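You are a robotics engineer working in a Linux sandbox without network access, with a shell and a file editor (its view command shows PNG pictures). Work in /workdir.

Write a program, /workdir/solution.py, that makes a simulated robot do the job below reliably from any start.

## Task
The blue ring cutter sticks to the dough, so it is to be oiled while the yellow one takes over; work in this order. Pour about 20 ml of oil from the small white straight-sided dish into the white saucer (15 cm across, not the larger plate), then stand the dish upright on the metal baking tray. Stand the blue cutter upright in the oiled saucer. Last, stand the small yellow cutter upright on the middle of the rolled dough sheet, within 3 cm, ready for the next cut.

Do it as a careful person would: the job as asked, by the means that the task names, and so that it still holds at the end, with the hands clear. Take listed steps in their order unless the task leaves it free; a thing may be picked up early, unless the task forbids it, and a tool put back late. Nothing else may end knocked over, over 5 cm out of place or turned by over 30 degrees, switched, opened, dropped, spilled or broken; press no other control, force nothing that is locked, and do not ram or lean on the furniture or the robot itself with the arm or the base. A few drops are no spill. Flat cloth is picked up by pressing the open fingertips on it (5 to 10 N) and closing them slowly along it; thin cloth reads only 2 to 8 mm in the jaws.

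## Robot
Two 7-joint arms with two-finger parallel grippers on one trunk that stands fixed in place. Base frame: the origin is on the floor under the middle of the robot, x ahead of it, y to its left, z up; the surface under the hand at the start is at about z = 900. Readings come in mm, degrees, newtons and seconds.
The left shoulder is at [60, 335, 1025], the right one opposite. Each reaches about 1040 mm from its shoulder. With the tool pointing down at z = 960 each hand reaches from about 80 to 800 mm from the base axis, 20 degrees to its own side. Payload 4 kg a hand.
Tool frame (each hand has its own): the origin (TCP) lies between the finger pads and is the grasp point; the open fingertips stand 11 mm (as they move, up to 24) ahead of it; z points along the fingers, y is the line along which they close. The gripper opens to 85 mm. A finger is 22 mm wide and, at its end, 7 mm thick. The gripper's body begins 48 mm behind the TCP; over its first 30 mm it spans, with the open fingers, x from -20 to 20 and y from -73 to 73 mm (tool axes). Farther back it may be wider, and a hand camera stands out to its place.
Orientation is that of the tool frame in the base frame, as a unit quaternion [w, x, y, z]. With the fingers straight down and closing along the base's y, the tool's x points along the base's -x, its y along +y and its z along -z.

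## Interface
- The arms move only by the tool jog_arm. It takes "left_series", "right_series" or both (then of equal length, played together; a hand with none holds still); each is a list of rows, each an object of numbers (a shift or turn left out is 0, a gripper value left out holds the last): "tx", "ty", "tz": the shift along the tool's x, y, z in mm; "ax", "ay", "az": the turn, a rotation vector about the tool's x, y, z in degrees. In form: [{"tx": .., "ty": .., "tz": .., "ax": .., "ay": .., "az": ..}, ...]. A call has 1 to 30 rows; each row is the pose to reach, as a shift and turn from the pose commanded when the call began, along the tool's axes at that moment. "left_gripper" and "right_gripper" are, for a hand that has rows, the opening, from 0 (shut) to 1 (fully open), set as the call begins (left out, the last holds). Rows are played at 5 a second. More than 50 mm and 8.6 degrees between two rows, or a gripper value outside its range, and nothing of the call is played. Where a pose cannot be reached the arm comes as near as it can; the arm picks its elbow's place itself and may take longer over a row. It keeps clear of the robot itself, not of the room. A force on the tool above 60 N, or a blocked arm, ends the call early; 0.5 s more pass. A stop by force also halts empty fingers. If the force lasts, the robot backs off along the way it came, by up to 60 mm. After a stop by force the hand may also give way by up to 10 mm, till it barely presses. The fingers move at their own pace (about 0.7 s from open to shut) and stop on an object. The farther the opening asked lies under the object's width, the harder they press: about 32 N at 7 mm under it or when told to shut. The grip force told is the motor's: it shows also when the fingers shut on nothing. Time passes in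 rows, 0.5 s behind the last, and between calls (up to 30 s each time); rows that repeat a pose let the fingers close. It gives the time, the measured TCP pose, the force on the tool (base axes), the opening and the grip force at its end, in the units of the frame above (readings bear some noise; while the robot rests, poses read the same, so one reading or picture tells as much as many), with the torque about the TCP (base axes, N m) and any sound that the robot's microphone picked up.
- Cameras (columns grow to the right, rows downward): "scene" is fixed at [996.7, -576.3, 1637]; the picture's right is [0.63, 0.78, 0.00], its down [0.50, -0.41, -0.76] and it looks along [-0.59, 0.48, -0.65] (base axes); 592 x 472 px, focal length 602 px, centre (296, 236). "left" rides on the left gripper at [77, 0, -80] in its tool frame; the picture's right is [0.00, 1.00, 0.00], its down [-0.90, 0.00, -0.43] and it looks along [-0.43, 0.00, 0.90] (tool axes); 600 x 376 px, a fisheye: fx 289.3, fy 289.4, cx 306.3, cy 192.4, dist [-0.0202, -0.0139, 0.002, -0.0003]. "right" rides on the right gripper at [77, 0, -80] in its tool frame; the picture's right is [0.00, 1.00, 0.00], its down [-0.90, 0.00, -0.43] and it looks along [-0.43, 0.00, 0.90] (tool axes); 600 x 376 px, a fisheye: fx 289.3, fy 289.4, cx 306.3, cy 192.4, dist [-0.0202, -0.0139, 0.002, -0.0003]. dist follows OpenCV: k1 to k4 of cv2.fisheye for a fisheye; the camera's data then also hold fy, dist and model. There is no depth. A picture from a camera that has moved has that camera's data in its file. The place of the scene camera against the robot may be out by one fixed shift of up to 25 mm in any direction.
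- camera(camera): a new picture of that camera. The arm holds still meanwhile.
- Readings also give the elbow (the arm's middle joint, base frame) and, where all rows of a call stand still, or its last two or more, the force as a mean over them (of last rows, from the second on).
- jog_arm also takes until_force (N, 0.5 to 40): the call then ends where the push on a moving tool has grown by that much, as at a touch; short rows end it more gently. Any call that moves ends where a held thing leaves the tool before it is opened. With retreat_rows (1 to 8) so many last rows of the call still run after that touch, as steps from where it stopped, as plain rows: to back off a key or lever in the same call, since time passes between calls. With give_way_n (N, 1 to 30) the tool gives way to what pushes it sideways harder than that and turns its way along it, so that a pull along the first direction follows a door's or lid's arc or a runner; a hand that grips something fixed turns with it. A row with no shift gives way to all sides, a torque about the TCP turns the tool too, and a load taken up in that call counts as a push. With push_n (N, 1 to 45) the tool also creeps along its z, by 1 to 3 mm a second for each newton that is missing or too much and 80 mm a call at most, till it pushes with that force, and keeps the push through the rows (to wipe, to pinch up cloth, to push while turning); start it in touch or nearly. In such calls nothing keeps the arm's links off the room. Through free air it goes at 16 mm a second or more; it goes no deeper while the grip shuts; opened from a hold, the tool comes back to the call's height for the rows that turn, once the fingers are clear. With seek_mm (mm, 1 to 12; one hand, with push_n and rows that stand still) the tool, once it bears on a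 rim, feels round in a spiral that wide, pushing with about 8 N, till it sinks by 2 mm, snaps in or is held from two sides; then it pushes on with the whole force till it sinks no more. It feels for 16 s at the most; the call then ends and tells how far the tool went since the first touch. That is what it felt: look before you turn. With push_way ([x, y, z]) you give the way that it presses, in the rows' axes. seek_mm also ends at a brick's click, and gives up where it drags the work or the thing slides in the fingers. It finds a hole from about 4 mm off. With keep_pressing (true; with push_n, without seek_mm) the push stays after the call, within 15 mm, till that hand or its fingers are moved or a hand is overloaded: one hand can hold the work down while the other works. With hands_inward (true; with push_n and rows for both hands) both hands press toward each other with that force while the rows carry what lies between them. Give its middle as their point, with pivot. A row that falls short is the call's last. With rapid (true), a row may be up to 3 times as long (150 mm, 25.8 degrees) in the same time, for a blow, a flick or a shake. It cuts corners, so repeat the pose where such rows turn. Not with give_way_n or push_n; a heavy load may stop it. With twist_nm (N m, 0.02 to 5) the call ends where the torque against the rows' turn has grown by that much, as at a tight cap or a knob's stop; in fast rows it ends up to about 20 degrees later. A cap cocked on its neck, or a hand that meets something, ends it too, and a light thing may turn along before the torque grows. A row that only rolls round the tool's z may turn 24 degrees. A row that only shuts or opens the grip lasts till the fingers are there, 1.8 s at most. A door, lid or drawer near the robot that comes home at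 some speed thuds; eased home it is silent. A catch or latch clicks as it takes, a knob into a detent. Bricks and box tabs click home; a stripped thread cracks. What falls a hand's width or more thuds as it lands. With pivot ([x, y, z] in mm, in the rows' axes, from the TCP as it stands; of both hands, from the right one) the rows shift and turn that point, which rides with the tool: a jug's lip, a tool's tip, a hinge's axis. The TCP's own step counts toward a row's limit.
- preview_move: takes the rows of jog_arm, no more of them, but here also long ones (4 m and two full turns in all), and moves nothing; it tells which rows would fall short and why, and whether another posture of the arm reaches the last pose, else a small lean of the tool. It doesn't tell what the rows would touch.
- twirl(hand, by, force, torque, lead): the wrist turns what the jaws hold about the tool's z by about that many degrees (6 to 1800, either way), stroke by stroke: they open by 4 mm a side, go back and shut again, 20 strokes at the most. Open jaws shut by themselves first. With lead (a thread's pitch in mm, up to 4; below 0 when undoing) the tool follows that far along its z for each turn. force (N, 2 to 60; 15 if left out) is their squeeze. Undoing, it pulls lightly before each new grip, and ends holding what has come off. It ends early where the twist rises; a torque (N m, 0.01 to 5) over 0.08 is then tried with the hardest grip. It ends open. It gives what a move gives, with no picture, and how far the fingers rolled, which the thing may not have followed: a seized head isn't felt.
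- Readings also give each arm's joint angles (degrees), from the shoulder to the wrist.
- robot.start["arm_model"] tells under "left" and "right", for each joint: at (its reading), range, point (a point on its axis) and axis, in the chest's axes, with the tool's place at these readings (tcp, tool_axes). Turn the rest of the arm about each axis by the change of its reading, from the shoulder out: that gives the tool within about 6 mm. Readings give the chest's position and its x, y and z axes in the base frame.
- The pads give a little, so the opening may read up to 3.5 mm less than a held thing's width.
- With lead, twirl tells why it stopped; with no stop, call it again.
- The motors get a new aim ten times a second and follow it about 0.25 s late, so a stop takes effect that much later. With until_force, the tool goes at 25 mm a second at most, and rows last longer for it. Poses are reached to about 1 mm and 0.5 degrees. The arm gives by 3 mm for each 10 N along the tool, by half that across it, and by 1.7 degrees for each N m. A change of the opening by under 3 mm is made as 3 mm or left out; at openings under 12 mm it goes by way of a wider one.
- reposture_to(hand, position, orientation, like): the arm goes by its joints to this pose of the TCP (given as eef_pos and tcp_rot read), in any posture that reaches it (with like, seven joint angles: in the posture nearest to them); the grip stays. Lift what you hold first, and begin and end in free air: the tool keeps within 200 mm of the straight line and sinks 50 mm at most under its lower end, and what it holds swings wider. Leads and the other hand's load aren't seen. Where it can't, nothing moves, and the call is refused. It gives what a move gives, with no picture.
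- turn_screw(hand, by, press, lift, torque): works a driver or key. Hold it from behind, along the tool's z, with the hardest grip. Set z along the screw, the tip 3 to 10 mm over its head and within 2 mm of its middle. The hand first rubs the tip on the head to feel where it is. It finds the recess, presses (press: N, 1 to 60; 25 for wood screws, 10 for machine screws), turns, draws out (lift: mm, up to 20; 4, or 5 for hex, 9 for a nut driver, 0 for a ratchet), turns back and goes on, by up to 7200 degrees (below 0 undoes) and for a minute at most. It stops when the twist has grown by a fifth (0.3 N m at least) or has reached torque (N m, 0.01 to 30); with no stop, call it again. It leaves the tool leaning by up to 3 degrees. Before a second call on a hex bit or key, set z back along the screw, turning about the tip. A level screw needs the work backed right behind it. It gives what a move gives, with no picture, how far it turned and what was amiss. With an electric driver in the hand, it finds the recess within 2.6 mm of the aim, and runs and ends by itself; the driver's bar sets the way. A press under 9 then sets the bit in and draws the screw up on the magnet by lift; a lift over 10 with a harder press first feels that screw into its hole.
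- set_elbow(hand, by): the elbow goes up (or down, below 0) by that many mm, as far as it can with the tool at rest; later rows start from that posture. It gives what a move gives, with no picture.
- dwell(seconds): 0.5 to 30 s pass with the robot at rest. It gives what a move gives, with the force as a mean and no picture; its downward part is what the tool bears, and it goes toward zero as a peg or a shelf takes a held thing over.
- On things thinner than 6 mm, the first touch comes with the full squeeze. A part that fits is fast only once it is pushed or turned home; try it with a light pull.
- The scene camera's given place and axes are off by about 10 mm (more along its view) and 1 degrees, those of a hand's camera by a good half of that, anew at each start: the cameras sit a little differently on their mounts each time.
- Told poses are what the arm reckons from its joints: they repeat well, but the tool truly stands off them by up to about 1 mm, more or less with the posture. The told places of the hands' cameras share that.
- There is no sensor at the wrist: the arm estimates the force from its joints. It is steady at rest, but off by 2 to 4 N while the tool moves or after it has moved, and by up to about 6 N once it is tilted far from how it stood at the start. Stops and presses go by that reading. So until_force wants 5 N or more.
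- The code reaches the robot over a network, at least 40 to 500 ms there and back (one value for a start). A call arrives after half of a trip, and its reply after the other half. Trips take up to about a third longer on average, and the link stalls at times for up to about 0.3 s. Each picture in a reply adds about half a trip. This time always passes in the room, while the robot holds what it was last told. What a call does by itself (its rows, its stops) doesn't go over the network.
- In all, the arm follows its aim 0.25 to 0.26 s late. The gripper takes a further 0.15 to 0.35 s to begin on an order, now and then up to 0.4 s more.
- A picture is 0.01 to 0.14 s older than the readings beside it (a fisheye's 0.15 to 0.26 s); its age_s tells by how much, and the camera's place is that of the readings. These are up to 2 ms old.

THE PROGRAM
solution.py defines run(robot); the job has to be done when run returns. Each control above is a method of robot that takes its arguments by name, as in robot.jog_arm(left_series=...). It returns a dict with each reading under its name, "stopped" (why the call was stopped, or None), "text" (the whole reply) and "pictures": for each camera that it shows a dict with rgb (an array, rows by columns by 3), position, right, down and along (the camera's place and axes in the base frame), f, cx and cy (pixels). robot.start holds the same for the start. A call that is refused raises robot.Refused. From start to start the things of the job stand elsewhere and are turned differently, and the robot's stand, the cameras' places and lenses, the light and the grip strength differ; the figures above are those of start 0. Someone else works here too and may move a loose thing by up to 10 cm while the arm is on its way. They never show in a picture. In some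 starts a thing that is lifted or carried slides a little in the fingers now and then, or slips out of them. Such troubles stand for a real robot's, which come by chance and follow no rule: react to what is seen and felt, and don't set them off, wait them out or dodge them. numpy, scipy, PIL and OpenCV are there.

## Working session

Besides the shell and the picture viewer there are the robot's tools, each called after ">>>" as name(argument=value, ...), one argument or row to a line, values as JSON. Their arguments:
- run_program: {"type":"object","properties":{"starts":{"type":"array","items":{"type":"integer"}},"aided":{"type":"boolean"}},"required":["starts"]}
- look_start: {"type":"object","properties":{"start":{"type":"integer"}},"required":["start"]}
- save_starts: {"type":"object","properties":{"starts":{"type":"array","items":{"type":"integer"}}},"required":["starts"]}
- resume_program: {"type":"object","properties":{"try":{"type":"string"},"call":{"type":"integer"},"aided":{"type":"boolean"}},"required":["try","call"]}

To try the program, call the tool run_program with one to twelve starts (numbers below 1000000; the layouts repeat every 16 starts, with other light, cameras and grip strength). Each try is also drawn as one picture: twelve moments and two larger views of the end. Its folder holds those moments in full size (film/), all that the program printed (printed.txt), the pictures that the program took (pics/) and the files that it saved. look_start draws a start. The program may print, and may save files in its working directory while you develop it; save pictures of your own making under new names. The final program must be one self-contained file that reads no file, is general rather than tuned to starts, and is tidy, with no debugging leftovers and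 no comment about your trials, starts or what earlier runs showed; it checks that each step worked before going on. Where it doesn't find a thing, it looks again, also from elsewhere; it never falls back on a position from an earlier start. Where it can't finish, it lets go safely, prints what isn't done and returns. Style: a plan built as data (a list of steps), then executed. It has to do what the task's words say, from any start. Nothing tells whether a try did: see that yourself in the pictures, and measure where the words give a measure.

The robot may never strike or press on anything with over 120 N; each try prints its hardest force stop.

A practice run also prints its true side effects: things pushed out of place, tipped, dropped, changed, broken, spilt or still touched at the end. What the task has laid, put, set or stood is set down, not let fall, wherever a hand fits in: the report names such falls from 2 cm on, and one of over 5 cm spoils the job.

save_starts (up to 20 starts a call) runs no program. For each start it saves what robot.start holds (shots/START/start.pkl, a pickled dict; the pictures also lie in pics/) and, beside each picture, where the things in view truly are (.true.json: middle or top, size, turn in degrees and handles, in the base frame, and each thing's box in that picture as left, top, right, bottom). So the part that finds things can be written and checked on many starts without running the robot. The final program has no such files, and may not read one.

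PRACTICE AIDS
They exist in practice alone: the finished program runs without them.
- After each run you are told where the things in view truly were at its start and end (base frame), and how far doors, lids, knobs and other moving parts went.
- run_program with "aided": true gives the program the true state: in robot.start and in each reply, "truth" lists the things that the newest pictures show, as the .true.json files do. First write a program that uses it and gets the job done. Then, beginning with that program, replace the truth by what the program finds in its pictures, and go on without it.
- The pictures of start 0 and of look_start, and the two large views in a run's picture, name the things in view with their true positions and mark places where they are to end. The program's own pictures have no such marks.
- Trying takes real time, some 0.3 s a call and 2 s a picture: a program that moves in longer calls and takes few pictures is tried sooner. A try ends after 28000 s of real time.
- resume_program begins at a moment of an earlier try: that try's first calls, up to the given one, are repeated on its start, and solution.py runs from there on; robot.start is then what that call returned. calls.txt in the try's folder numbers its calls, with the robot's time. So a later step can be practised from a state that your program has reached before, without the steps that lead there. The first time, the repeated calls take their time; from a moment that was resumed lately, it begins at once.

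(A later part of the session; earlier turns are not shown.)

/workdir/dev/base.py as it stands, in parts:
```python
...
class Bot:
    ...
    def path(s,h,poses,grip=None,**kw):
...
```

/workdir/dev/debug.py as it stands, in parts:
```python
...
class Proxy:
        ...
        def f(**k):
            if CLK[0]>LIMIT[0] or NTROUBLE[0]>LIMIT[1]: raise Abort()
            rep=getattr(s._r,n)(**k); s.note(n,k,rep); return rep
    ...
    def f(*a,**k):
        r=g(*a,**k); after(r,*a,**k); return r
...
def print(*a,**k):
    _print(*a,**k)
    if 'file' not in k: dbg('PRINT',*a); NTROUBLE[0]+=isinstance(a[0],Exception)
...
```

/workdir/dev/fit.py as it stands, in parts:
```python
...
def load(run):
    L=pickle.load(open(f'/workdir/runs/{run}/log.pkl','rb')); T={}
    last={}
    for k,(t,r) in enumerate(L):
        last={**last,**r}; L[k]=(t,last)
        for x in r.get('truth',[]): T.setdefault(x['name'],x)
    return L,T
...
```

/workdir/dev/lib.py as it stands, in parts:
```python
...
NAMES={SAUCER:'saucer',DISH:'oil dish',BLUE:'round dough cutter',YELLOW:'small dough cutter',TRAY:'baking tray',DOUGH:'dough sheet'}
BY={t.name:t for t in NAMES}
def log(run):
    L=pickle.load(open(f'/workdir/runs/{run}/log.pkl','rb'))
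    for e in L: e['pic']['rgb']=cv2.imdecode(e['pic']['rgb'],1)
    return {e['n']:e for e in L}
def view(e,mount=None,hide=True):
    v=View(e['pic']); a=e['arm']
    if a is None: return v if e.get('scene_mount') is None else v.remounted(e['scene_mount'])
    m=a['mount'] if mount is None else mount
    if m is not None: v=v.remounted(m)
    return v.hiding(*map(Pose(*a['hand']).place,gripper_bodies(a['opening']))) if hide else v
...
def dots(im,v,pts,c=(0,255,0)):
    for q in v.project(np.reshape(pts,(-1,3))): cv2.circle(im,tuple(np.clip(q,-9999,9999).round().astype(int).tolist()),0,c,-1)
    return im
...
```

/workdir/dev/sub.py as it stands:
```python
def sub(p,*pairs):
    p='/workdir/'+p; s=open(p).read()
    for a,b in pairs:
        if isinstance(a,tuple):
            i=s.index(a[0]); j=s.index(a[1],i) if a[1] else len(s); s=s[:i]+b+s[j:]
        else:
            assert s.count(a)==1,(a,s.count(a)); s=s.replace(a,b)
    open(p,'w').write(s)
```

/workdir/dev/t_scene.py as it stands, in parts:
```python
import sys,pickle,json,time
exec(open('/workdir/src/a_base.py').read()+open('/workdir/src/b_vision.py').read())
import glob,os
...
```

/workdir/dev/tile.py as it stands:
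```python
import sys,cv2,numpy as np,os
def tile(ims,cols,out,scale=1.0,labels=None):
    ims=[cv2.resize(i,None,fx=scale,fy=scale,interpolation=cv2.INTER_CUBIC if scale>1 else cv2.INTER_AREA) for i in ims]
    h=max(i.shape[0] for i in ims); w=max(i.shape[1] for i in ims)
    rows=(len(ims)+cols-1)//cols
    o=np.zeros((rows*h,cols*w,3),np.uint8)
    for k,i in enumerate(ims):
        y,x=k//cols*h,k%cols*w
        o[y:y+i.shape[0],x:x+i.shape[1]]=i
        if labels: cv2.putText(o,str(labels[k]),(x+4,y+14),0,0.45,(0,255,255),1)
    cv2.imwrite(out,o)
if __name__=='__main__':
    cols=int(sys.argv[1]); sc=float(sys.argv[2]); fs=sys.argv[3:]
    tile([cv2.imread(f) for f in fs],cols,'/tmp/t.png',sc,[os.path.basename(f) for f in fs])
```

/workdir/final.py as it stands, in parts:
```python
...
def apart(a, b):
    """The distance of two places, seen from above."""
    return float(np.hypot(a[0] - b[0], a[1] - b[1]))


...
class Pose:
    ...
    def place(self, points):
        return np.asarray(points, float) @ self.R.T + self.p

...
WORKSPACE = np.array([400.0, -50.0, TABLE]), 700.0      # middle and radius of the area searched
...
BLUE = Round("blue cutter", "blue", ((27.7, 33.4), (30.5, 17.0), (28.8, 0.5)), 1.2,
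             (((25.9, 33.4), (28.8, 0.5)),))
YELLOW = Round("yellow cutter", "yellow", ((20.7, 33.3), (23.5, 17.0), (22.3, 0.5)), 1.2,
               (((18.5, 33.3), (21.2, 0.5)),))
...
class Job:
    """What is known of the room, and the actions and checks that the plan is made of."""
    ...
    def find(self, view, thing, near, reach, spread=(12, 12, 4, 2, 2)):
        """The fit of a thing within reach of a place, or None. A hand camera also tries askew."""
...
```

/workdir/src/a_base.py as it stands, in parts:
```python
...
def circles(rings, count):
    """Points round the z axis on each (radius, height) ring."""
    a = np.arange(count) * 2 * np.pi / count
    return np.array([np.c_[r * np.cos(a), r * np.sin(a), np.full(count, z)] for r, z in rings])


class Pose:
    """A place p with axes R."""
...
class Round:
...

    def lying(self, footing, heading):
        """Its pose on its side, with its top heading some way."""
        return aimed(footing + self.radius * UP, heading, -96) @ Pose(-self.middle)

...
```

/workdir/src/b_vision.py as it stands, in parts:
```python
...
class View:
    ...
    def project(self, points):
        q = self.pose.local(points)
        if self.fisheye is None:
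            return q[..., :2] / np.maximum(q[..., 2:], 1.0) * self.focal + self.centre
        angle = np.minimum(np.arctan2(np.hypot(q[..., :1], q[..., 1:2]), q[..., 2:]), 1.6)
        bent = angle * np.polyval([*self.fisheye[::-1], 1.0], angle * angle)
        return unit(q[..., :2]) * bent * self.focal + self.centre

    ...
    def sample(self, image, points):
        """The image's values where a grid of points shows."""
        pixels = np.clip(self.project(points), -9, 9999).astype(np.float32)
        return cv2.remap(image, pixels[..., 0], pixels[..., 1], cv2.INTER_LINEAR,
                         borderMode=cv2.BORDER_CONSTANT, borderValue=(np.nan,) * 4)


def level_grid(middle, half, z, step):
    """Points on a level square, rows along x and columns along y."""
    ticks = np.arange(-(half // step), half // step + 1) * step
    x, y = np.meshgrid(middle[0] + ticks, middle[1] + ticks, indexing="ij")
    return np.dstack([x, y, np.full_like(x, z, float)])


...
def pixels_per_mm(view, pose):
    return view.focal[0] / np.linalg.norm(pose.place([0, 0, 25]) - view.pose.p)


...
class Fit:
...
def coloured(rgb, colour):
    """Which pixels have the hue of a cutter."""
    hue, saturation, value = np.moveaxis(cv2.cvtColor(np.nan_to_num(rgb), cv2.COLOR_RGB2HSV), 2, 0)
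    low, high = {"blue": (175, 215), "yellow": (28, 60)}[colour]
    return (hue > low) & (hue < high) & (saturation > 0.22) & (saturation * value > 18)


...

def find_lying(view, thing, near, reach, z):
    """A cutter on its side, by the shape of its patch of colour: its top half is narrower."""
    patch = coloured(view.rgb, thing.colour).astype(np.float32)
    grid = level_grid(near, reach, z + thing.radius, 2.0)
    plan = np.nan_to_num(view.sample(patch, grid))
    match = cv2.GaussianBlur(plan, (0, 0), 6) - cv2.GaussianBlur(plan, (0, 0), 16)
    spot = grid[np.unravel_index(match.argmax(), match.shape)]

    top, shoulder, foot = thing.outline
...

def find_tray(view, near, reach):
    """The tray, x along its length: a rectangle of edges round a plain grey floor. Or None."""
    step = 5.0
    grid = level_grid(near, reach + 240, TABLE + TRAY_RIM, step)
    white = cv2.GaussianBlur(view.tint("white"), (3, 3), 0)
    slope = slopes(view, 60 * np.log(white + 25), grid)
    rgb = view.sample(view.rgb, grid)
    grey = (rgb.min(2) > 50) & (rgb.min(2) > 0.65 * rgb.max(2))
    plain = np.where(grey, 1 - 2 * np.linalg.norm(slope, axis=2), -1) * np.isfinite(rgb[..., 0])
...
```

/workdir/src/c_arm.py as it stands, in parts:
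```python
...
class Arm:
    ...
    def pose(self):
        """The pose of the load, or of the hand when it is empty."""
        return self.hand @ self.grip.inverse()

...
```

```bash
cd /workdir; f() { echo == $1; sed -n "/$2/,\$p" runs/019_start$1/debug.txt | grep -v 'inhand.*sup \(1.00\|0.9\)' | grep -v 'scene NONE' | sed 's/the force on the tool changed.*\[\[/[[/' | cut -c1-150 | head -$3; }; f 45 'EXP lay blue' 30;  f 51 'EXP lay blue' 24; f 49 'EXP lay yellow' 24; f 54 'EXP lay yellow' 30
```

```text
== 45
 310.1 p53 EXP lay blue cutter [ 698. -220.  908.] heading -176
 310.1 p54 choose blue cutter left lean 60 yaw-b -30
 316.1 p55 find blue cutter hand [ 751. -183.  907.] sup 1.00 seen 0.97 err [-1.2 -0.6 -0.6] tilt 0.3/0
 322.5 p56 find blue cutter hand [ 751. -183.  907.] sup 1.00 seen 0.95 err [-1.4 -0.6 -1.4] tilt 0.3/0
 325.3 p56 fingers 0 -> 60.4 z 931.3 q [ 14.  62. -24.  60. -54.  26.  92.]
 336.4 p58 carried to [ 714. -219.  940.] yaw-b -120 ease 25 q [ 53.  56.  16.  42.   7.  49. 122.]
 347.4 p61 fingers 83 -> 83.2 z 944.5 q [ 53.  58.  16.  45.   7.  45. 120.]
 349.8 p61 EXP laid
 349.8 p62 choose blue cutter right lean -0 yaw-b 0
 361.2 p63 find blue cutter hand NONE
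 373.9 p65 find blue cutter hand [ 671. -225.  934.] sup 0.81 seen 1.00 err [ 2.8  0.1 -0.7] tilt 96.0/111
 373.9 p65 SEARCHED blue cutter
 376.9 p66 find blue cutter hand [ 668. -224.  934.] sup 0.87 seen 1.00 err [-0.4  1.3 -0.8] tilt 96.0/111
 376.9 p66 choose blue cutter right lean 100 yaw-b 0
 389.1 p66 fingers 0 -> 60.4 z 944.8 q [ -0.  47. -18.  55.   9.  74.  -9.]
 389.1 p67 inhand blue cutter sup 0.86 seen 0.77 d [5.5 0.4 7.6] [  0.7 -17.5] err [ 6.4  0.1 -1.9] tilt 78.7/111
 393.6 p67 PRINT the right arm fell short of a pose
 397.9 p67 PRINT the right arm fell short of a pose
 397.9 p67 PRINT the saucer is out of the right arm's reach
 401.7 p67 PRINT the right arm fell short of a pose
 401.7 p67 PRINT the saucer is out of the right arm's reach
 401.7 p67 real 1142 s
== 51
 148.4 p26 EXP lay blue cutter [ 752. -316.  908.] heading 58
 148.4 p27 choose blue cutter right lean 60 yaw-b 30
 154.2 p28 find blue cutter hand [ 754. -232.  909.] sup 0.99 seen 0.96 err [2.  0.  1.1] tilt 1.1/0
 161.1 p29 find blue cutter hand [ 755. -232.  909.] sup 1.00 seen 0.94 err [ 2.7 -0.1  0.8] tilt 0.7/0
 163.9 p29 fingers 0 -> 60.4 z 931.0 q [-42.  60. -59.  97. -32.   0.  90.]
 173.3 p31 carried to [ 759. -248.  940.] yaw-b 90 ease 34 q [33. 52. 23. 50. 19. 71. 80.]
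 185.3 p34 fingers 83 -> 83.2 z 944.2 q [33. 54. 23. 54. 20. 66. 78.]
 192.5 p36 find blue cutter hand [ 756. -249.  942.] sup 0.94 seen 1.00 err [ 2.1 -1.   2.6] tilt 96.0/98
 192.5 p36 choose blue cutter right lean 130 yaw-b 70
 205.7 p36 fingers 0 -> 60.0 z 949.8 q [-16.  55. -14.  54. -35.  69. 141.]
 215.4 p38 carried to [ 743. -330.  940.] yaw-b 60 ease 40 q [-13.  48.   1.  55. -36.  71.  81.]
 221.4 p40 inhand blue cutter sup 0.89 seen 0.35 d [-0.3 -0.2 -0.3] [-0.2  0.7] err [ 1.6 -0.9  2.5] tilt 96.8/95
 225.8 p40    stop: stopped in row 12 (right hand): [[0.3, -1.3, 3.7]]
 229.8 p41 fingers 83 -> 83.2 z 948.6 q [-14.  49.   1.  61. -40.  65.  87.]
 232.2 p41 EXP laid
 232.2 p42 choose blue cutter right lean 20 yaw-b 0
 236.6 p43 find blue cutter hand [ 745. -334.  942.] sup 0.96 seen 1.00 err [ 3.1 -2.2  3.6] tilt 96.0/92
 240.2 p44 find blue cutter hand [ 743. -332.  934.] sup 0.95 seen 1.00 err [ 2.1 -0.5 -5.2] tilt 96.0/92
 240.2 p44 choose blue cutter right lean 100 yaw-b 50
 253.2 p44 fingers 0 -> 60.0 z 943.7 q [  7.  52.  16.  46. -12.  75.  64.]
 257.4 p46 PRINT the saucer is out of the right arm's reach
 269.9 p46 PRINT the right arm fell short of a pose
 269.9 p46 PRINT the saucer is out of the right arm's reach
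 274.3 p46 PRINT the right arm fell short of a pose
== 49
 249.7 p49 EXP lay yellow cutter [ 758. -129.  908.] heading 6
 249.7 p50 choose yellow cutter right lean 60 yaw-b -50
 254.4 p51 find yellow cutter hand NONE
 266.5 p53 find yellow cutter hand [ 533. -468.  900.] sup 1.00 seen 0.98 err [-1.8  0.5 -0. ] tilt 2.4/0
 266.5 p53 SEARCHED yellow cutter
 266.5 p53 choose yellow cutter right lean 60 yaw-b 60
 269.7 p54 find yellow cutter hand [ 534. -467.  901.] sup 1.00 seen 0.95 err [-1.1  0.9  1.2] tilt 0.7/0
 276.5 p55 find yellow cutter hand [ 535. -467.  900.] sup 1.00 seen 0.92 err [0.2 1.  0.2] tilt 0.7/0
 279.1 p55 fingers 0 -> 46.4 z 924.0 q [-73.  45. -33. 109. -55.  48. 135.]
 291.9 p57 carried to [ 535. -451.  925.] yaw-b -80 ease 32 q [-31.  39.  10.  76. -36.  88. -48.]
 299.9 p59    stop: stopped in row 11 (right hand): [[1.2, -1.6, -0.2]]
 302.7 p60 fingers 70 -> 69.9 z 934.5 q [-31.  42.   9.  78. -37.  84. -44.]
 309.1 p62 find yellow cutter hand [ 536. -451.  930.] sup 0.94 seen 1.00 err [-1.1  0.4  4.9] tilt 96.0/98
 309.1 p62 choose yellow cutter right lean 130 yaw-b -80
 320.2 p62 fingers 0 -> 46.1 z 938.6 q [  22.   35.   26.   93.   23.   59. -108.]
 330.4 p64 carried to [ 741. -131.  933.] yaw-b -20 ease 14 q [ 22.  37.  -1.  85.  44.  24. -45.]
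 337.5 p66    stop: stopped in row 9 (right hand): [[0.6, -3.0, 2.0]]
 340.3 p67 fingers 70 -> 70.5 z 944.4 q [ 26.  39.   4.  86.  48.  21. -52.]
 342.7 p67 EXP laid
 344.9 p68 find dough sheet hand [ 841. -111.  900.] sup 0.87 seen 1.00 err [1.7 4.8]
 344.9 p69 choose yellow cutter right lean 30 yaw-b -10
 348.3 p70 find yellow cutter hand [ 741. -130.  933.] sup 0.96 seen 1.00 err [-0.3  0.6 -0.2] tilt 96.0/89
 351.1 p71 find yellow cutter hand [ 741. -129.  931.] sup 0.93 seen 1.00 err [-0.2  1.2 -1.7] tilt 96.0/89
 351.1 p71 choose yellow cutter left lean 130 yaw-b 30
== 54
 264.8 p50 EXP lay yellow cutter [ 408. -292.  900.] heading 149
 264.8 p51 choose yellow cutter left lean 60 yaw-b -30
 277.2 p52 find yellow cutter hand [ 333. -380.  900.] sup 1.00 seen 0.95 err [ 1.7 -0.8  0.2] tilt 0.1/0
 284.2 p53 find yellow cutter hand [ 333. -380.  900.] sup 1.00 seen 0.92 err [ 1.9 -1.1 -0. ] tilt 0.5/0
 287.2 p53 fingers 0 -> 45.9 z 923.9 q [  61.   49.   12.   87. -102.   45.  124.]
 300.0 p55 carried to [ 422. -301.  925.] yaw-b -150 ease 20 q [ 94.  44.  46.  77. -20.  36. 158.]
 312.2 p58 fingers 70 -> 70.0 z 928.6 q [ 93.  46.  42.  80. -18.  31. 156.]
 314.9 p58 EXP laid
 332.7 p58 UNTWIST left [-37.  16.   2.  72.  -0.  92.  91.]
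 339.4 p59 find dough sheet hand [ 793. -112.  900.] sup 0.95 seen 1.00 err [3.6 4.3]
 339.4 p60 choose yellow cutter right lean 30 yaw-b 90
 344.9 p61 find yellow cutter hand [ 420. -299.  929.] sup 0.93 seen 1.00 err [-0.5  1.8  3.9] tilt 96.0/98
 348.0 p62 find yellow cutter hand [ 420. -300.  929.] sup 0.94 seen 1.00 err [-0.9  0.3  3.8] tilt 96.0/98
 348.0 p62 choose yellow cutter left lean 70 yaw-b -150
 370.3 p62 fingers 0 -> 45.9 z 938.7 q [ 51.  50. -38.  64.  53.  61. 116.]
 384.5 p64 carried to [ 793. -112.  908.] yaw-b -20 ease 26 q [ -5.  69. -55.  76.  20.  -9.  36.]
 389.2 p66    stop: stopped in row 5 (left hand): [[-1.0, -1.7, 0.4]]
 389.2 p67 PRINT the yellow cutter did not come down on its base
 402.1 p67 carried to [ 333. -380.  900.] yaw-b -40 ease 35 q [ 14.  93. -90.  82.  45.  17.  49.]
 403.9 p67    stop: stopped in row 6 (left hand): the arm was blocked (upper arm on something outside); the commanded pose is now  [[-2.8, -1.0, -0.4]
 403.9 p67 PRINT the left arm stopped in row 6 (left hand): the arm was blocked (upper arm on something outside); the commanded pose is now the measur
 413.3 p67 carried to [ 793. -112.  908.] yaw-b -20 ease 24 q [ -8.  75. -60.  79.  28. -17.  35.]
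 415.6 p68 PRINT the left arm fell short of a pose
 426.2 p68    stop: stopped in row 12 (left hand): the arm was blocked (upper arm on something outside); the commanded pose is now [[0.1, 1.1, -4.7]]
 426.2 p68 PRINT the left arm stopped in row 12 (left hand): the arm was blocked (upper arm on something outside); the commanded pose is now the measu
 426.2 p68 PRINT the dough sheet is out of the left arm's reach
 426.2 p68 real 1438 s
```

```bash
cd /workdir; head -12 runs/019_start44/debug.txt | cut -c1-160; cat > /tmp/v.py <<'EOF'
import sys; sys.path.insert(0,'/workdir/dev')
from lib import *
L=log('019_start44'); ims=[];labs=[]
for n,e in L.items():
    if e['cam']!='scene' or n>20: continue
    v=view(e); im=e['pic']['rgb'][...,::-1].copy(); f=find_tray(v,*WORKSPACE)
    print(n,e['stack'][-3:],f and (f.pose.p,f.support,f.seen),e['where'].get('baking tray',[0])[0])
    if f: dots(im,v,f.pose.place([(x,y,18) for x in np.linspace(-195,195,60) for y in (-135,135)]+[(x,y,18) for y in np.linspace(-135,135,60) for x in (-195,195)]),(0,0,255))
    ims.append(im); labs.append(str(n))
tile(ims[:4],2,'/tmp/t.png',1,labs[:4])
ims=[];labs=[]
for run in sorted(glob.glob('runs/01[789]_*')):
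    run=run[5:]
    for n,e in log(run).items():
        if not e['arm'] or e['arm']['load'] or 'inspect' not in e['stack']: continue
        for t in (BLUE,YELLOW):
            x=e['truth'].get(NAMES[t])
            if not x or not 60<x['tilt']<130: continue
            v=view(e); c=np.array(x['centre'],float)
            if apart(v.pose.p,c)>90 or np.linalg.norm(v.pose.p-c)>240: continue
            q=v.project(c).round().astype(int); h=60
            im=cv2.copyMakeBorder(e['pic']['rgb'][...,::-1],h,h,h,h,0)[q[1]:q[1]+2*h,q[0]:q[0]+2*h]; ims.append(cv2.resize(im,None,fx=2,fy=2,interpolation=cv2.INTER_CUBIC)); labs.append(f"{run[1:3]}_{run[9:]} {n} {x['tilt']}")
tile(ims,6,'/tmp/t2.png',1,labs)
EOF
python3 /tmp/v.py
```

```text
  10.4 p1 find saucer scene NONE
  10.4 p1 find dough sheet scene NONE
  10.4 p1 find oil dish scene NONE
  10.4 p1 find blue cutter scene NONE
  10.4 p1 find yellow cutter scene NONE
  10.4 p2 find saucer scene NONE
  10.4 p2 find dough sheet scene NONE
  10.4 p2 find oil dish scene NONE
  10.4 p2 find blue cutter scene NONE
  10.4 p2 find yellow cutter scene NONE
  20.4 p3 find oil dish hand [541.  55. 913.] sup 1.00 seen 0.47 err [ 1.1 -1.1 12.3] tilt 0.2/0
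  20.4 p3 SEARCHED oil dish
1 ['attempt', 'look_round', 'survey'] (array([ 205., -390.,  900.]), np.float64(0.5090158581733704), np.float64(1.0)) 0
2 ['f', 'search', 'survey'] (array([ 210., -390.,  900.]), np.float64(0.4970243275165558), np.float64(1.0)) [ 205. -390.  900.]
4 ['f', 'search', 'survey'] (array([ 210., -390.,  900.]), np.float64(0.49917781352996826), np.float64(1.0)) [ 205. -390.  900.]
11 ['attempt', 'look_round', 'align_scene_camera'] (array([ 150., -365.,  900.]), np.float64(0.4976262152194977), np.float64(1.0)) [ 205. -390.  900.]
12 ['take', 'approach', 'survey'] (array([ 165., -360.,  900.]), np.float64(0.49483436346054077), np.float64(1.0)) [ 160. -360.  900.]
20 ['take', 'approach', 'survey'] (array([495., 325., 900.]), np.float64(0.7733790278434753), np.float64(1.0)) [ 160. -360.  900.]
```

View /tmp/t.png

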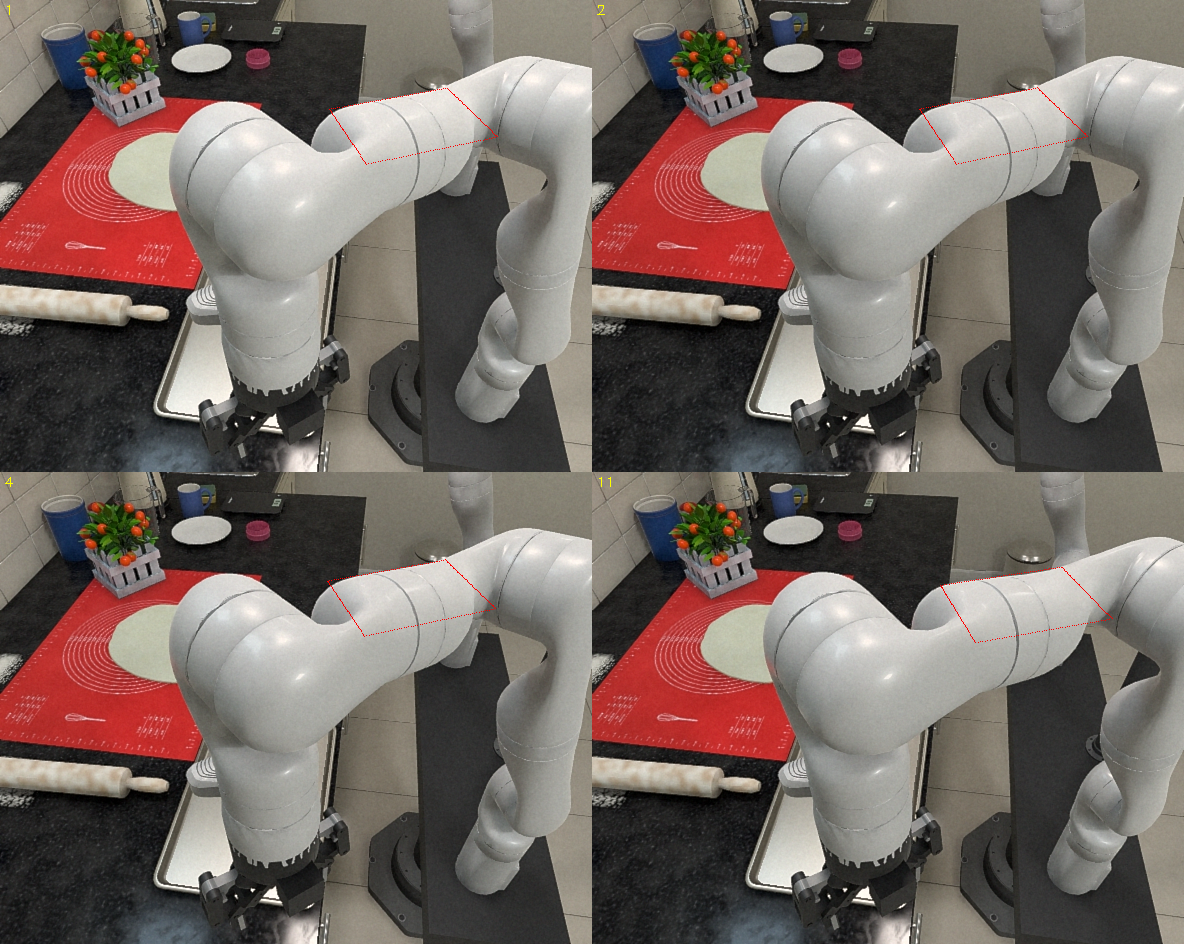

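View /tmp/t2.png

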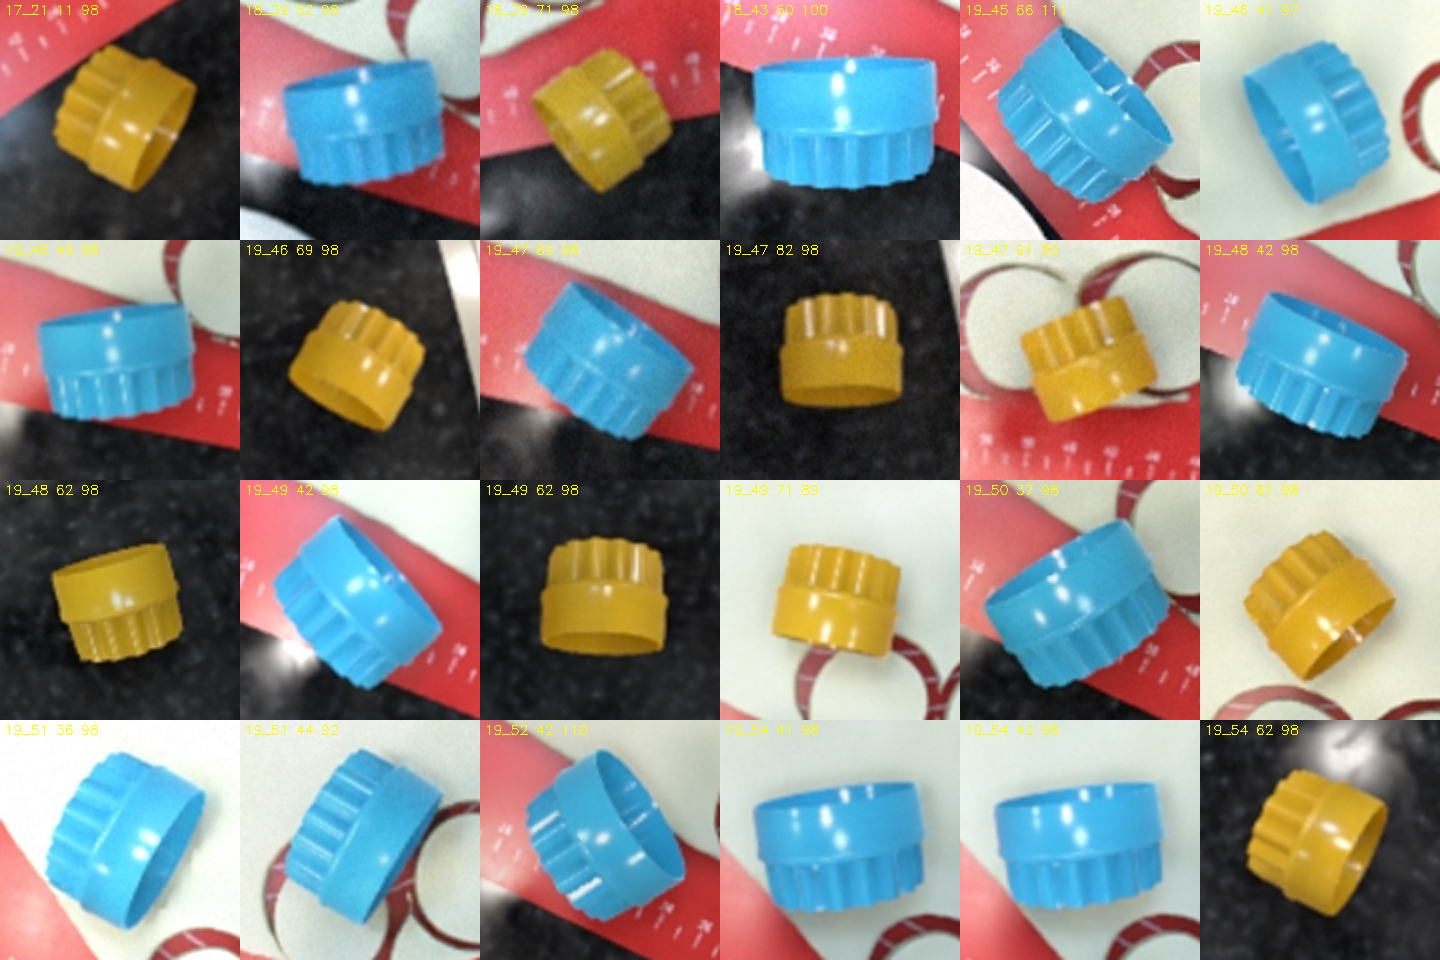

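```bash
cd /workdir; python3 - <<'EOF'
import pickle,os,numpy as np
print([tuple(np.round(pickle.load(open(f'shots/{s}/start.pkl','rb'))['pictures']['scene']['position'],-1).astype(int).tolist()) for s in sorted(map(int,os.listdir('shots')))])
EOF
cat > /tmp/e.py <<'EOF'
import sys; sys.path.insert(0,'dev')
from sub import sub
sub('src/a_base.py',('''    def lying(self, footing, heading):''','''    def lying(self, footing, heading, tilt=97.0):'''),("heading, -96)","heading, -tilt)"))
sub('src/b_vision.py',
(('def find_lying(','def find_tray'),'''def fluting(view, thing, pose):
    """How ribbed the upper side of a lying cutter is on its top half."""
    angles = np.radians(np.arange(135, 225, 1.5))
    heights = np.linspace(0.62, 0.88, 12) * thing.height
    wall = np.array([[(np.cos(a), np.sin(a), z) for a in angles] for z in heights])
    shade = view.sample(view.rgb, pose.place(wall * [thing.radius - 3, thing.radius - 3, 1])).mean((0, 2))
    return np.median(np.abs(np.nan_to_num(gaussian_filter1d(shade, 1.5, order=2))))


def find_lying(view, thing, near, reach, z):
    """A cutter on its side, by the shape of its patch of colour; its top half is fluted. Or None."""
    patch = coloured(view.rgb, thing.colour).astype(np.float32)
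    grid = level_grid(near, reach, z + thing.radius, 2.0)
    plan = np.nan_to_num(view.sample(patch, grid))
    match = cv2.GaussianBlur(plan, (0, 0), 6) - cv2.GaussianBlur(plan, (0, 0), 16)
    spot = grid[np.unravel_index(match.argmax(), match.shape)]

    top, shoulder, foot = thing.outline
    halves = circles([top, (top[0], shoulder[1]), shoulder, foot], 32).reshape(2, -1, 3)
    zoom, half = 3, int(1.8 * thing.radius * pixels_per_mm(view, Pose(spot)))
    corner = view.project(spot).round() - half
    tint = np.nan_to_num(view.tint(thing.colour)) * cv2.dilate(patch, np.ones((3, 3)))
    tint = cv2.warpAffine(tint, np.c_[np.eye(2), -corner] * zoom, (2 * half * zoom,) * 2)
    shown = tint > max(0.45 * np.percentile(tint, 90), 10)

    def pose_at(x, y, lift, heading, dip):
        return thing.lying(spot + [x, y, lift - thing.radius], heading, 97 + dip)

    def mismatch(numbers):
        shape = np.zeros(shown.shape, np.uint8)
        for points in halves:
            pixels = (view.project(pose_at(*numbers).place(points)) - corner) * zoom
            cv2.fillConvexPoly(shape, cv2.convexHull(pixels.round().astype(np.int32)), 1)
        return (1 + (shape != shown).sum()) / (1 + shown.sum()) + numbers ** 2 @ (0, 0, 5e-4, 0, 5e-5)

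    def best_from(*headings):
        steps = np.r_[np.zeros((1, 5)), np.diag([4, 4, 3, 20, 8])]
        best = min((minimize(mismatch, steps[0], method="Nelder-Mead",
                             options={"initial_simplex": steps + [0, 0, 0, heading, 0], "maxfev": 200})
                    for heading in headings), key=lambda result: result.fun)
        return Fit(pose_at(*best.x), 1 - best.fun)

    first = best_from(*range(0, 360, 45))
    either = first, best_from(first.pose.yaw + 170, first.pose.yaw + 190)
    found = max(either, key=lambda f: fluting(view, thing, f.pose))
    DEBUG.append([(round(f.support,2),round(float(fluting(view, thing, f.pose)),2)) for f in either])
    return found if found.support > 0.8 else None
DEBUG=[]


'''))
EOF
python3 /tmp/e.py
cat > dev/t_lying.py <<'EOF'
import sys,time; sys.path.insert(0,'/workdir/dev')
import lib; from lib import *
job=Job.__new__(Job); ims=[]; labs=[]
for run in sys.argv[1:]:
  for n,e in log(run).items():
    if not e['arm'] or e['arm']['mount'] is None or e['arm']['load'] or 'inspect' not in e['stack']: continue
    for t in (BLUE,YELLOW):
        x=e['truth'].get(NAMES[t])
        if not x or not 60<x['tilt']<130: continue
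        v=view(e); c=np.array(x['centre'],float)
        if apart(v.pose.p,c)>90 or np.linalg.norm(v.pose.p-c)>240: continue
        job.where={BY[k]:Pose(*p) for k,p in e['where'].items() if k in BY}
        t0=time.time(); f=job.find(v,t,c+[10,-10,0],130)
        print(run,n,t.name[:4],'NONE' if f is None else 'err %s tilt %.0f/%d'%(np.round(f.pose.place(t.middle)-c),f.pose.tilt,x['tilt']),'%.1fs'%(time.time()-t0),getattr(lib,'DEBUG',[0])[-1:],flush=True)
        q=v.project(c).round().astype(int); h=60
        im=cv2.resize(cv2.copyMakeBorder(e['pic']['rgb'][...,::-1],h,h,h,h,0)[q[1]:q[1]+2*h,q[0]:q[0]+2*h],None,fx=1.5,fy=1.5)
        if f:
            a,b=((v.project(f.pose.place([[0,0,0],[0,0,52]]))-q+h)*1.5).round().astype(int).tolist(); cv2.arrowedLine(im,a,b,(255,0,255),1)
        ims.append(im); labs.append(f"{run[1:3]}_{run[9:]} {n}")
tile(ims,8,'/tmp/t.png',1,labs)
EOF
python3 dev/t_lying.py $(cd runs; ls -d 01[789]_*) | sed 's/np.float64//g'
```

```text
[(1000, -580, 1640), (900, 630, 1720), (900, 420, 1820), (930, -790, 1560), (870, 910, 2000), (700, 640, 1730), (980, -430, 1740), (960, -220, 1770), (720, 780, 1600), (1100, 0, 1850), (930, 530, 1660), (890, 790, 1530), (480, 930, 1500), (980, 520, 1690), (850, -670, 1720), (910, 500, 1710), (890, 420, 1850), (980, -390, 1810), (810, 690, 1680), (1200, 40, 1740), (900, 710, 1640), (650, 1120, 1700), (730, -610, 1710), (1010, -80, 1780), (830, 730, 1620), (1190, 480, 1630), (800, 610, 1700), (1020, 330, 1790), (1180, 400, 1610), (780, 540, 1800), (1050, 100, 1840), (920, -600, 1690), (750, 1070, 1810), (820, -690, 1640), (820, 780, 1560), (1160, 820, 1710)]
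017_start21 11 yell err [ 0. -3.  2.] tilt 100/98 0.6s [[((0.97), 0.58), ((0.87), 0.23)]]
018_start39 52 blue err [ 1. -1. -2.] tilt 97/98 0.7s [[((0.96), 0.97), ((0.89), 0.23)]]
018_start39 71 yell err [ 1. -1. -1.] tilt 100/98 0.6s [[((0.97), 1.02), ((0.87), 0.36)]]
018_start43 50 blue err [ 2. -1. -1.] tilt 100/100 0.8s [[((0.97), 0.96), ((0.88), 0.15)]]
019_start45 66 blue err [ 3.  1. -3.] tilt 111/111 0.8s [[((0.96), 1.89), ((0.89), 0.61)]]
019_start46 41 blue err [1. 2. 0.] tilt 98/97 0.7s [[((0.98), 1.21), ((0.89), 0.19)]]
019_start46 49 blue err [ 1.  2. -3.] tilt 97/98 0.7s [[((0.97), 1.25), ((0.9), 0.15)]]
019_start46 69 yell err [1. 2. 0.] tilt 101/98 0.6s [[((0.97), 0.84), ((0.88), 0.21)]]
019_start47 65 blue err [ 1. -2. -3.] tilt 98/98 0.7s [[((0.96), 1.07), ((0.91), 0.33)]]
019_start47 82 yell err [-0. -3.  1.] tilt 101/98 0.6s [[((0.96), 2.34), ((0.86), 0.1)]]
019_start47 91 yell err [-1. -3. -6.] tilt 101/90 0.6s [[((0.94), 1.43), ((0.91), 0.55)]]
019_start48 42 blue err [-1.  0. -2.] tilt 98/98 0.7s [[((0.96), 1.28), ((0.91), 0.34)]]
019_start48 62 yell err [-1.  1.  1.] tilt 100/98 0.6s [[((0.97), 1.17), ((0.88), 0.07)]]
019_start49 42 blue err [-1.  1. -2.] tilt 98/98 0.7s [[((0.97), 0.75), ((0.9), 0.2)]]
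019_start49 62 yell err [-1.  0.  1.] tilt 100/98 0.6s [[((0.98), 2.0), ((0.87), 0.09)]]
019_start49 71 yell err [-1.  1.  2.] tilt 91/89 0.6s [[((0.96), 1.64), ((0.92), 0.74)]]
019_start50 37 blue err [-1.  1.  1.] tilt 97/98 0.8s [[((0.96), 0.66), ((0.89), 0.41)]]
019_start50 61 yell err [-2.  0.  1.] tilt 100/98 0.6s [[((0.97), 0.84), ((0.88), 0.63)]]
019_start51 36 blue err [ 2. -1. -1.] tilt 99/98 0.7s [[((0.96), 0.85), ((0.88), 0.2)]]
019_start51 44 blue err [ 2. -1. -1.] tilt 93/92 0.7s [[((0.98), 1.92), ((0.93), 0.16)]]
019_start52 42 blue err [ 3. -1.  1.] tilt 109/110 0.7s [[((0.93), 1.87), ((0.87), 0.5)]]
019_start54 41 blue err [-2. -4. -1.] tilt 106/98 0.8s [[((0.97), 0.65), ((0.88), 1.17)]]
019_start54 43 blue err [-2. -3.  1.] tilt 104/98 0.8s [[((0.97), 0.72), ((0.89), 0.87)]]
019_start54 62 yell err [-1.  0.  2.] tilt 99/98 0.6s [[((0.96), 0.89), ((0.86), 0.34)]]
```

View /tmp/t.png

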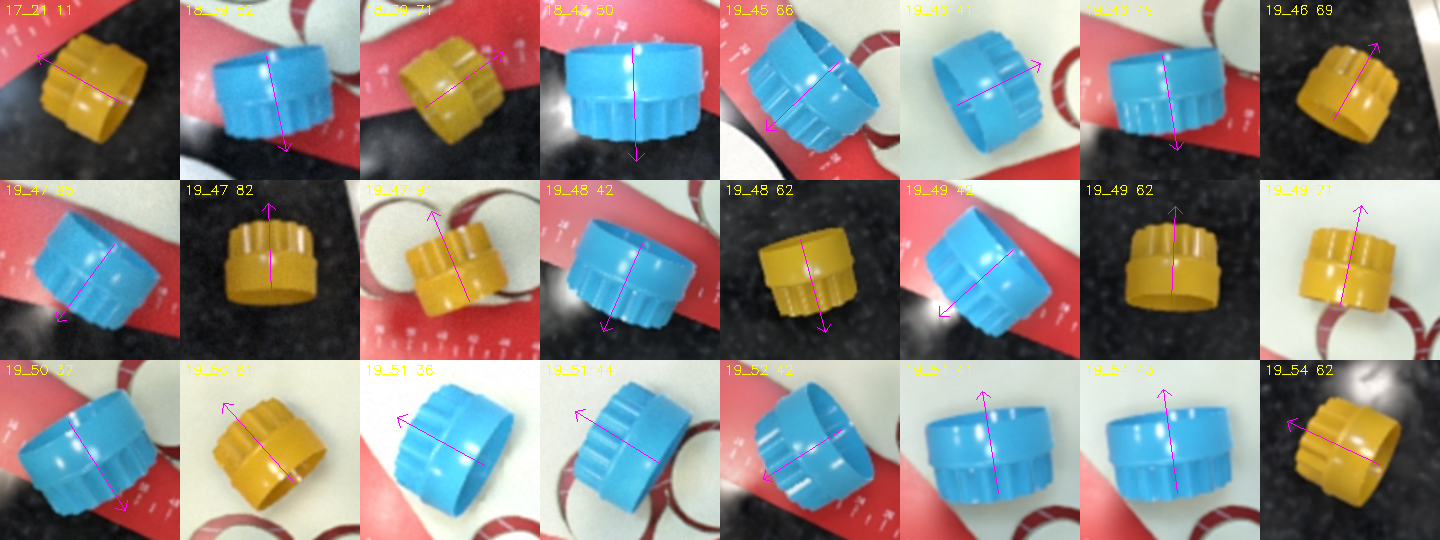

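```bash
cd /workdir && wc -l src/*.py dev/*.py && cat mk.sh && cat src/a_base.py
```

```text
   169 src/a_base.py
   426 src/b_vision.py
   223 src/c_arm.py
   616 src/d_job.py
    59 dev/base.py
    30 dev/cam.py
    50 dev/cav.py
    70 dev/debug.py
    19 dev/e1.py
    41 dev/e2.py
    23 dev/e3.py
    25 dev/e4.py
    54 dev/e5.py
    52 dev/e6.py
    45 dev/exp_lay.py
    26 dev/exp_prev.py
    22 dev/exp_spill.py
     2 dev/exp_yellow.py
    54 dev/fit.py
    35 dev/inhand.py
    45 dev/lev.py
    30 dev/lib.py
     9 dev/plot.py
    23 dev/prof.py
    34 dev/shapes.py
    10 dev/show.py
     8 dev/sub.py
    45 dev/t_cutter.py
    18 dev/t_dough.py
    26 dev/t_feas.py
    26 dev/t_find.py
    16 dev/t_held.py
    20 dev/t_lying.py
    11 dev/t_oil.py
    23 dev/t_puddle.py
    14 dev/t_scene.py
    11 dev/t_slides.py
    13 dev/t_tray.py
    14 dev/tile.py
    23 dev/tilt.py
    14 dev/vols.py
  2474 total
#!/bin/bash
cd /workdir; cat src/a_base.py src/b_vision.py src/c_arm.py src/d_job.py > final.py; cat final.py "$@" > solution.py; python3 -m py_compile solution.py && wc -l final.py
"""Oil a saucer from a dish, then stand the dish and two dough cutters in their places.

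Lengths are in mm, angles in degrees, volumes in ml, and places in the robot's base frame.
A hand's frame is its tool frame with y and z reversed, so that z is up when the fingers
point down; its x is the camera's side. A thing's frame lies in the middle of its foot.
"""
import contextlib
import copy
import functools
import itertools
from dataclasses import dataclass, replace

import cv2
import numpy as np
from scipy.ndimage import gaussian_filter1d, map_coordinates, maximum_filter
from scipy.optimize import brentq, minimize
from scipy.spatial.transform import Rotation


class Trouble(Exception):
    """An action did not work out; it may be tried again."""


class OutOfReach(Trouble):
    """An arm could not follow its rows."""


# ------------------------------------------------------------------------------ geometry

UP = np.array([0.0, 0.0, 1.0])
FLIP = np.diag([1.0, -1.0, -1.0])


def turn(x=0.0, y=0.0, z=0.0):
    """The matrix of a rotation vector."""
    return Rotation.from_rotvec(np.radians([x, y, z])).as_matrix()


def turn_vector(matrix):
    return np.degrees(Rotation.from_matrix(matrix).as_rotvec())


def wrap(angle):
    return (angle + 180) % 360 - 180


def unit(vectors):
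    return vectors / np.maximum(np.linalg.norm(vectors, axis=-1, keepdims=True), 1e-9)


def apart(a, b):
    """The distance of two places, seen from above."""
    return float(np.hypot(a[0] - b[0], a[1] - b[1]))


def circles(rings, count):
    """Points round the z axis on each (radius, height) ring."""
    a = np.arange(count) * 2 * np.pi / count
    return np.array([np.c_[r * np.cos(a), r * np.sin(a), np.full(count, z)] for r, z in rings])


class Pose:
    """A place p with axes R."""

    def __init__(self, p=(0, 0, 0), R=np.eye(3)):
        self.p, self.R = np.array(p, float), R

    def __matmul__(self, other):
        return Pose(self.place(other.p), self.R @ other.R)

    def place(self, points):
        return np.asarray(points, float) @ self.R.T + self.p

    def local(self, points):
        return (np.asarray(points, float) - self.p) @ self.R

    def inverse(self):
        return Pose(self.local([0, 0, 0]), self.R.T)

    def at_height(self, z):
        return Pose([*self.p[:2], z], self.R)

    def raised(self, by):
        return Pose(self.p + by * UP, self.R)

    def at_yaw(self, yaw):
        """The pose turned about its own z till it heads along yaw."""
        return Pose(self.p, self.R @ turn(z=yaw - self.yaw))

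    def gap_to(self, other):
        """The distance and the angle to another pose."""
        return np.linalg.norm(other.p - self.p), np.linalg.norm(turn_vector(self.R.T @ other.R))

    @property
    def tilt(self):
        return float(np.degrees(np.arccos(np.clip(self.R[2, 2], -1, 1))))

    @property
    def yaw(self):
        R = self.R
        return float(np.degrees(np.arctan2(R[1, 0] - R[0, 1], R[0, 0] + R[1, 1])))


def aimed(p, yaw, lean=0.0, roll=0.0):
    """A pose whose x heads along yaw; lean swings the fingers toward the camera's side."""
    return Pose(p, turn(z=yaw) @ turn(x=roll) @ turn(y=-lean))


# -------------------------------------------------------------------------------- things

TABLE = 900.0
WORKSPACE = np.array([400.0, -50.0, TABLE]), 700.0      # middle and radius of the area searched


@dataclass(frozen=True)
class Round:
    """A round thing, told by (radius, height) rings."""
    name: str
    colour: str
    outline: tuple
    roughness: float        # how far the real outline strays from the rings
    hollows: tuple = ()     # sets of rings, seen through which its colour is weaker
    stands_out: bool = True  # whether its outline shows against the ground

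    @property
    def radius(self):
        return max(r for r, _ in self.outline)

    @property
    def height(self):
        return max(z for _, z in self.outline)

    @property
    def middle(self):
        return self.height / 2 * UP

    def lying(self, footing, heading, tilt=97.0):
        """Its pose on its side, with its top heading some way."""
        return aimed(footing + self.radius * UP, heading, -tilt) @ Pose(-self.middle)

    @property
    def edges(self):
        """Sets of rings, each with 1 if the colour fades outward across it, -1 if inward."""
        return [(self.outline, 1)] * self.stands_out + [(rings, -1) for rings in self.hollows]


@dataclass(frozen=True)
class Flat:
    """A flat thing that others are stood on."""
    name: str
    top: float              # height of the face that bears them


SAUCER = Round("saucer", "white", ((74.8, 19.3),), 0.4)
DISH_MOUTH, DISH_BOTTOM = (40.55, 45.0), (38.1, 9.0)
DISH = Round("oil dish", "white", ((45.0, 44.8), (43.0, 2.0)), 0.6, ((DISH_MOUTH,),))
DISH_ON_METAL = replace(DISH, hollows=((DISH_MOUTH,), (DISH_MOUTH, DISH_BOTTOM)), stands_out=False)
BLUE = Round("blue cutter", "blue", ((27.7, 33.4), (30.5, 17.0), (28.8, 0.5)), 1.2,
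             (((25.9, 33.4), (28.8, 0.5)),))
YELLOW = Round("yellow cutter", "yellow", ((20.7, 33.3), (23.5, 17.0), (22.3, 0.5)), 1.2,
               (((18.5, 33.3), (21.2, 0.5)),))
TRAY = Flat("baking tray", 4.0)
DOUGH = Flat("dough sheet", 8.0)

UPRIGHT = 6.0                                   # a thing tilted less than this stands upright
SAUCER_FLOOR = 6.5
TRAY_HALF, TRAY_RIM = np.array([195.0, 135.0]), 18.0
DISH_FLOOR, DISH_BORE = 7.4, 38.1               # the dish's hollow: its floor's height, its radius
DISH_LIP = np.array([0.0, -45.0, 46.0])
```

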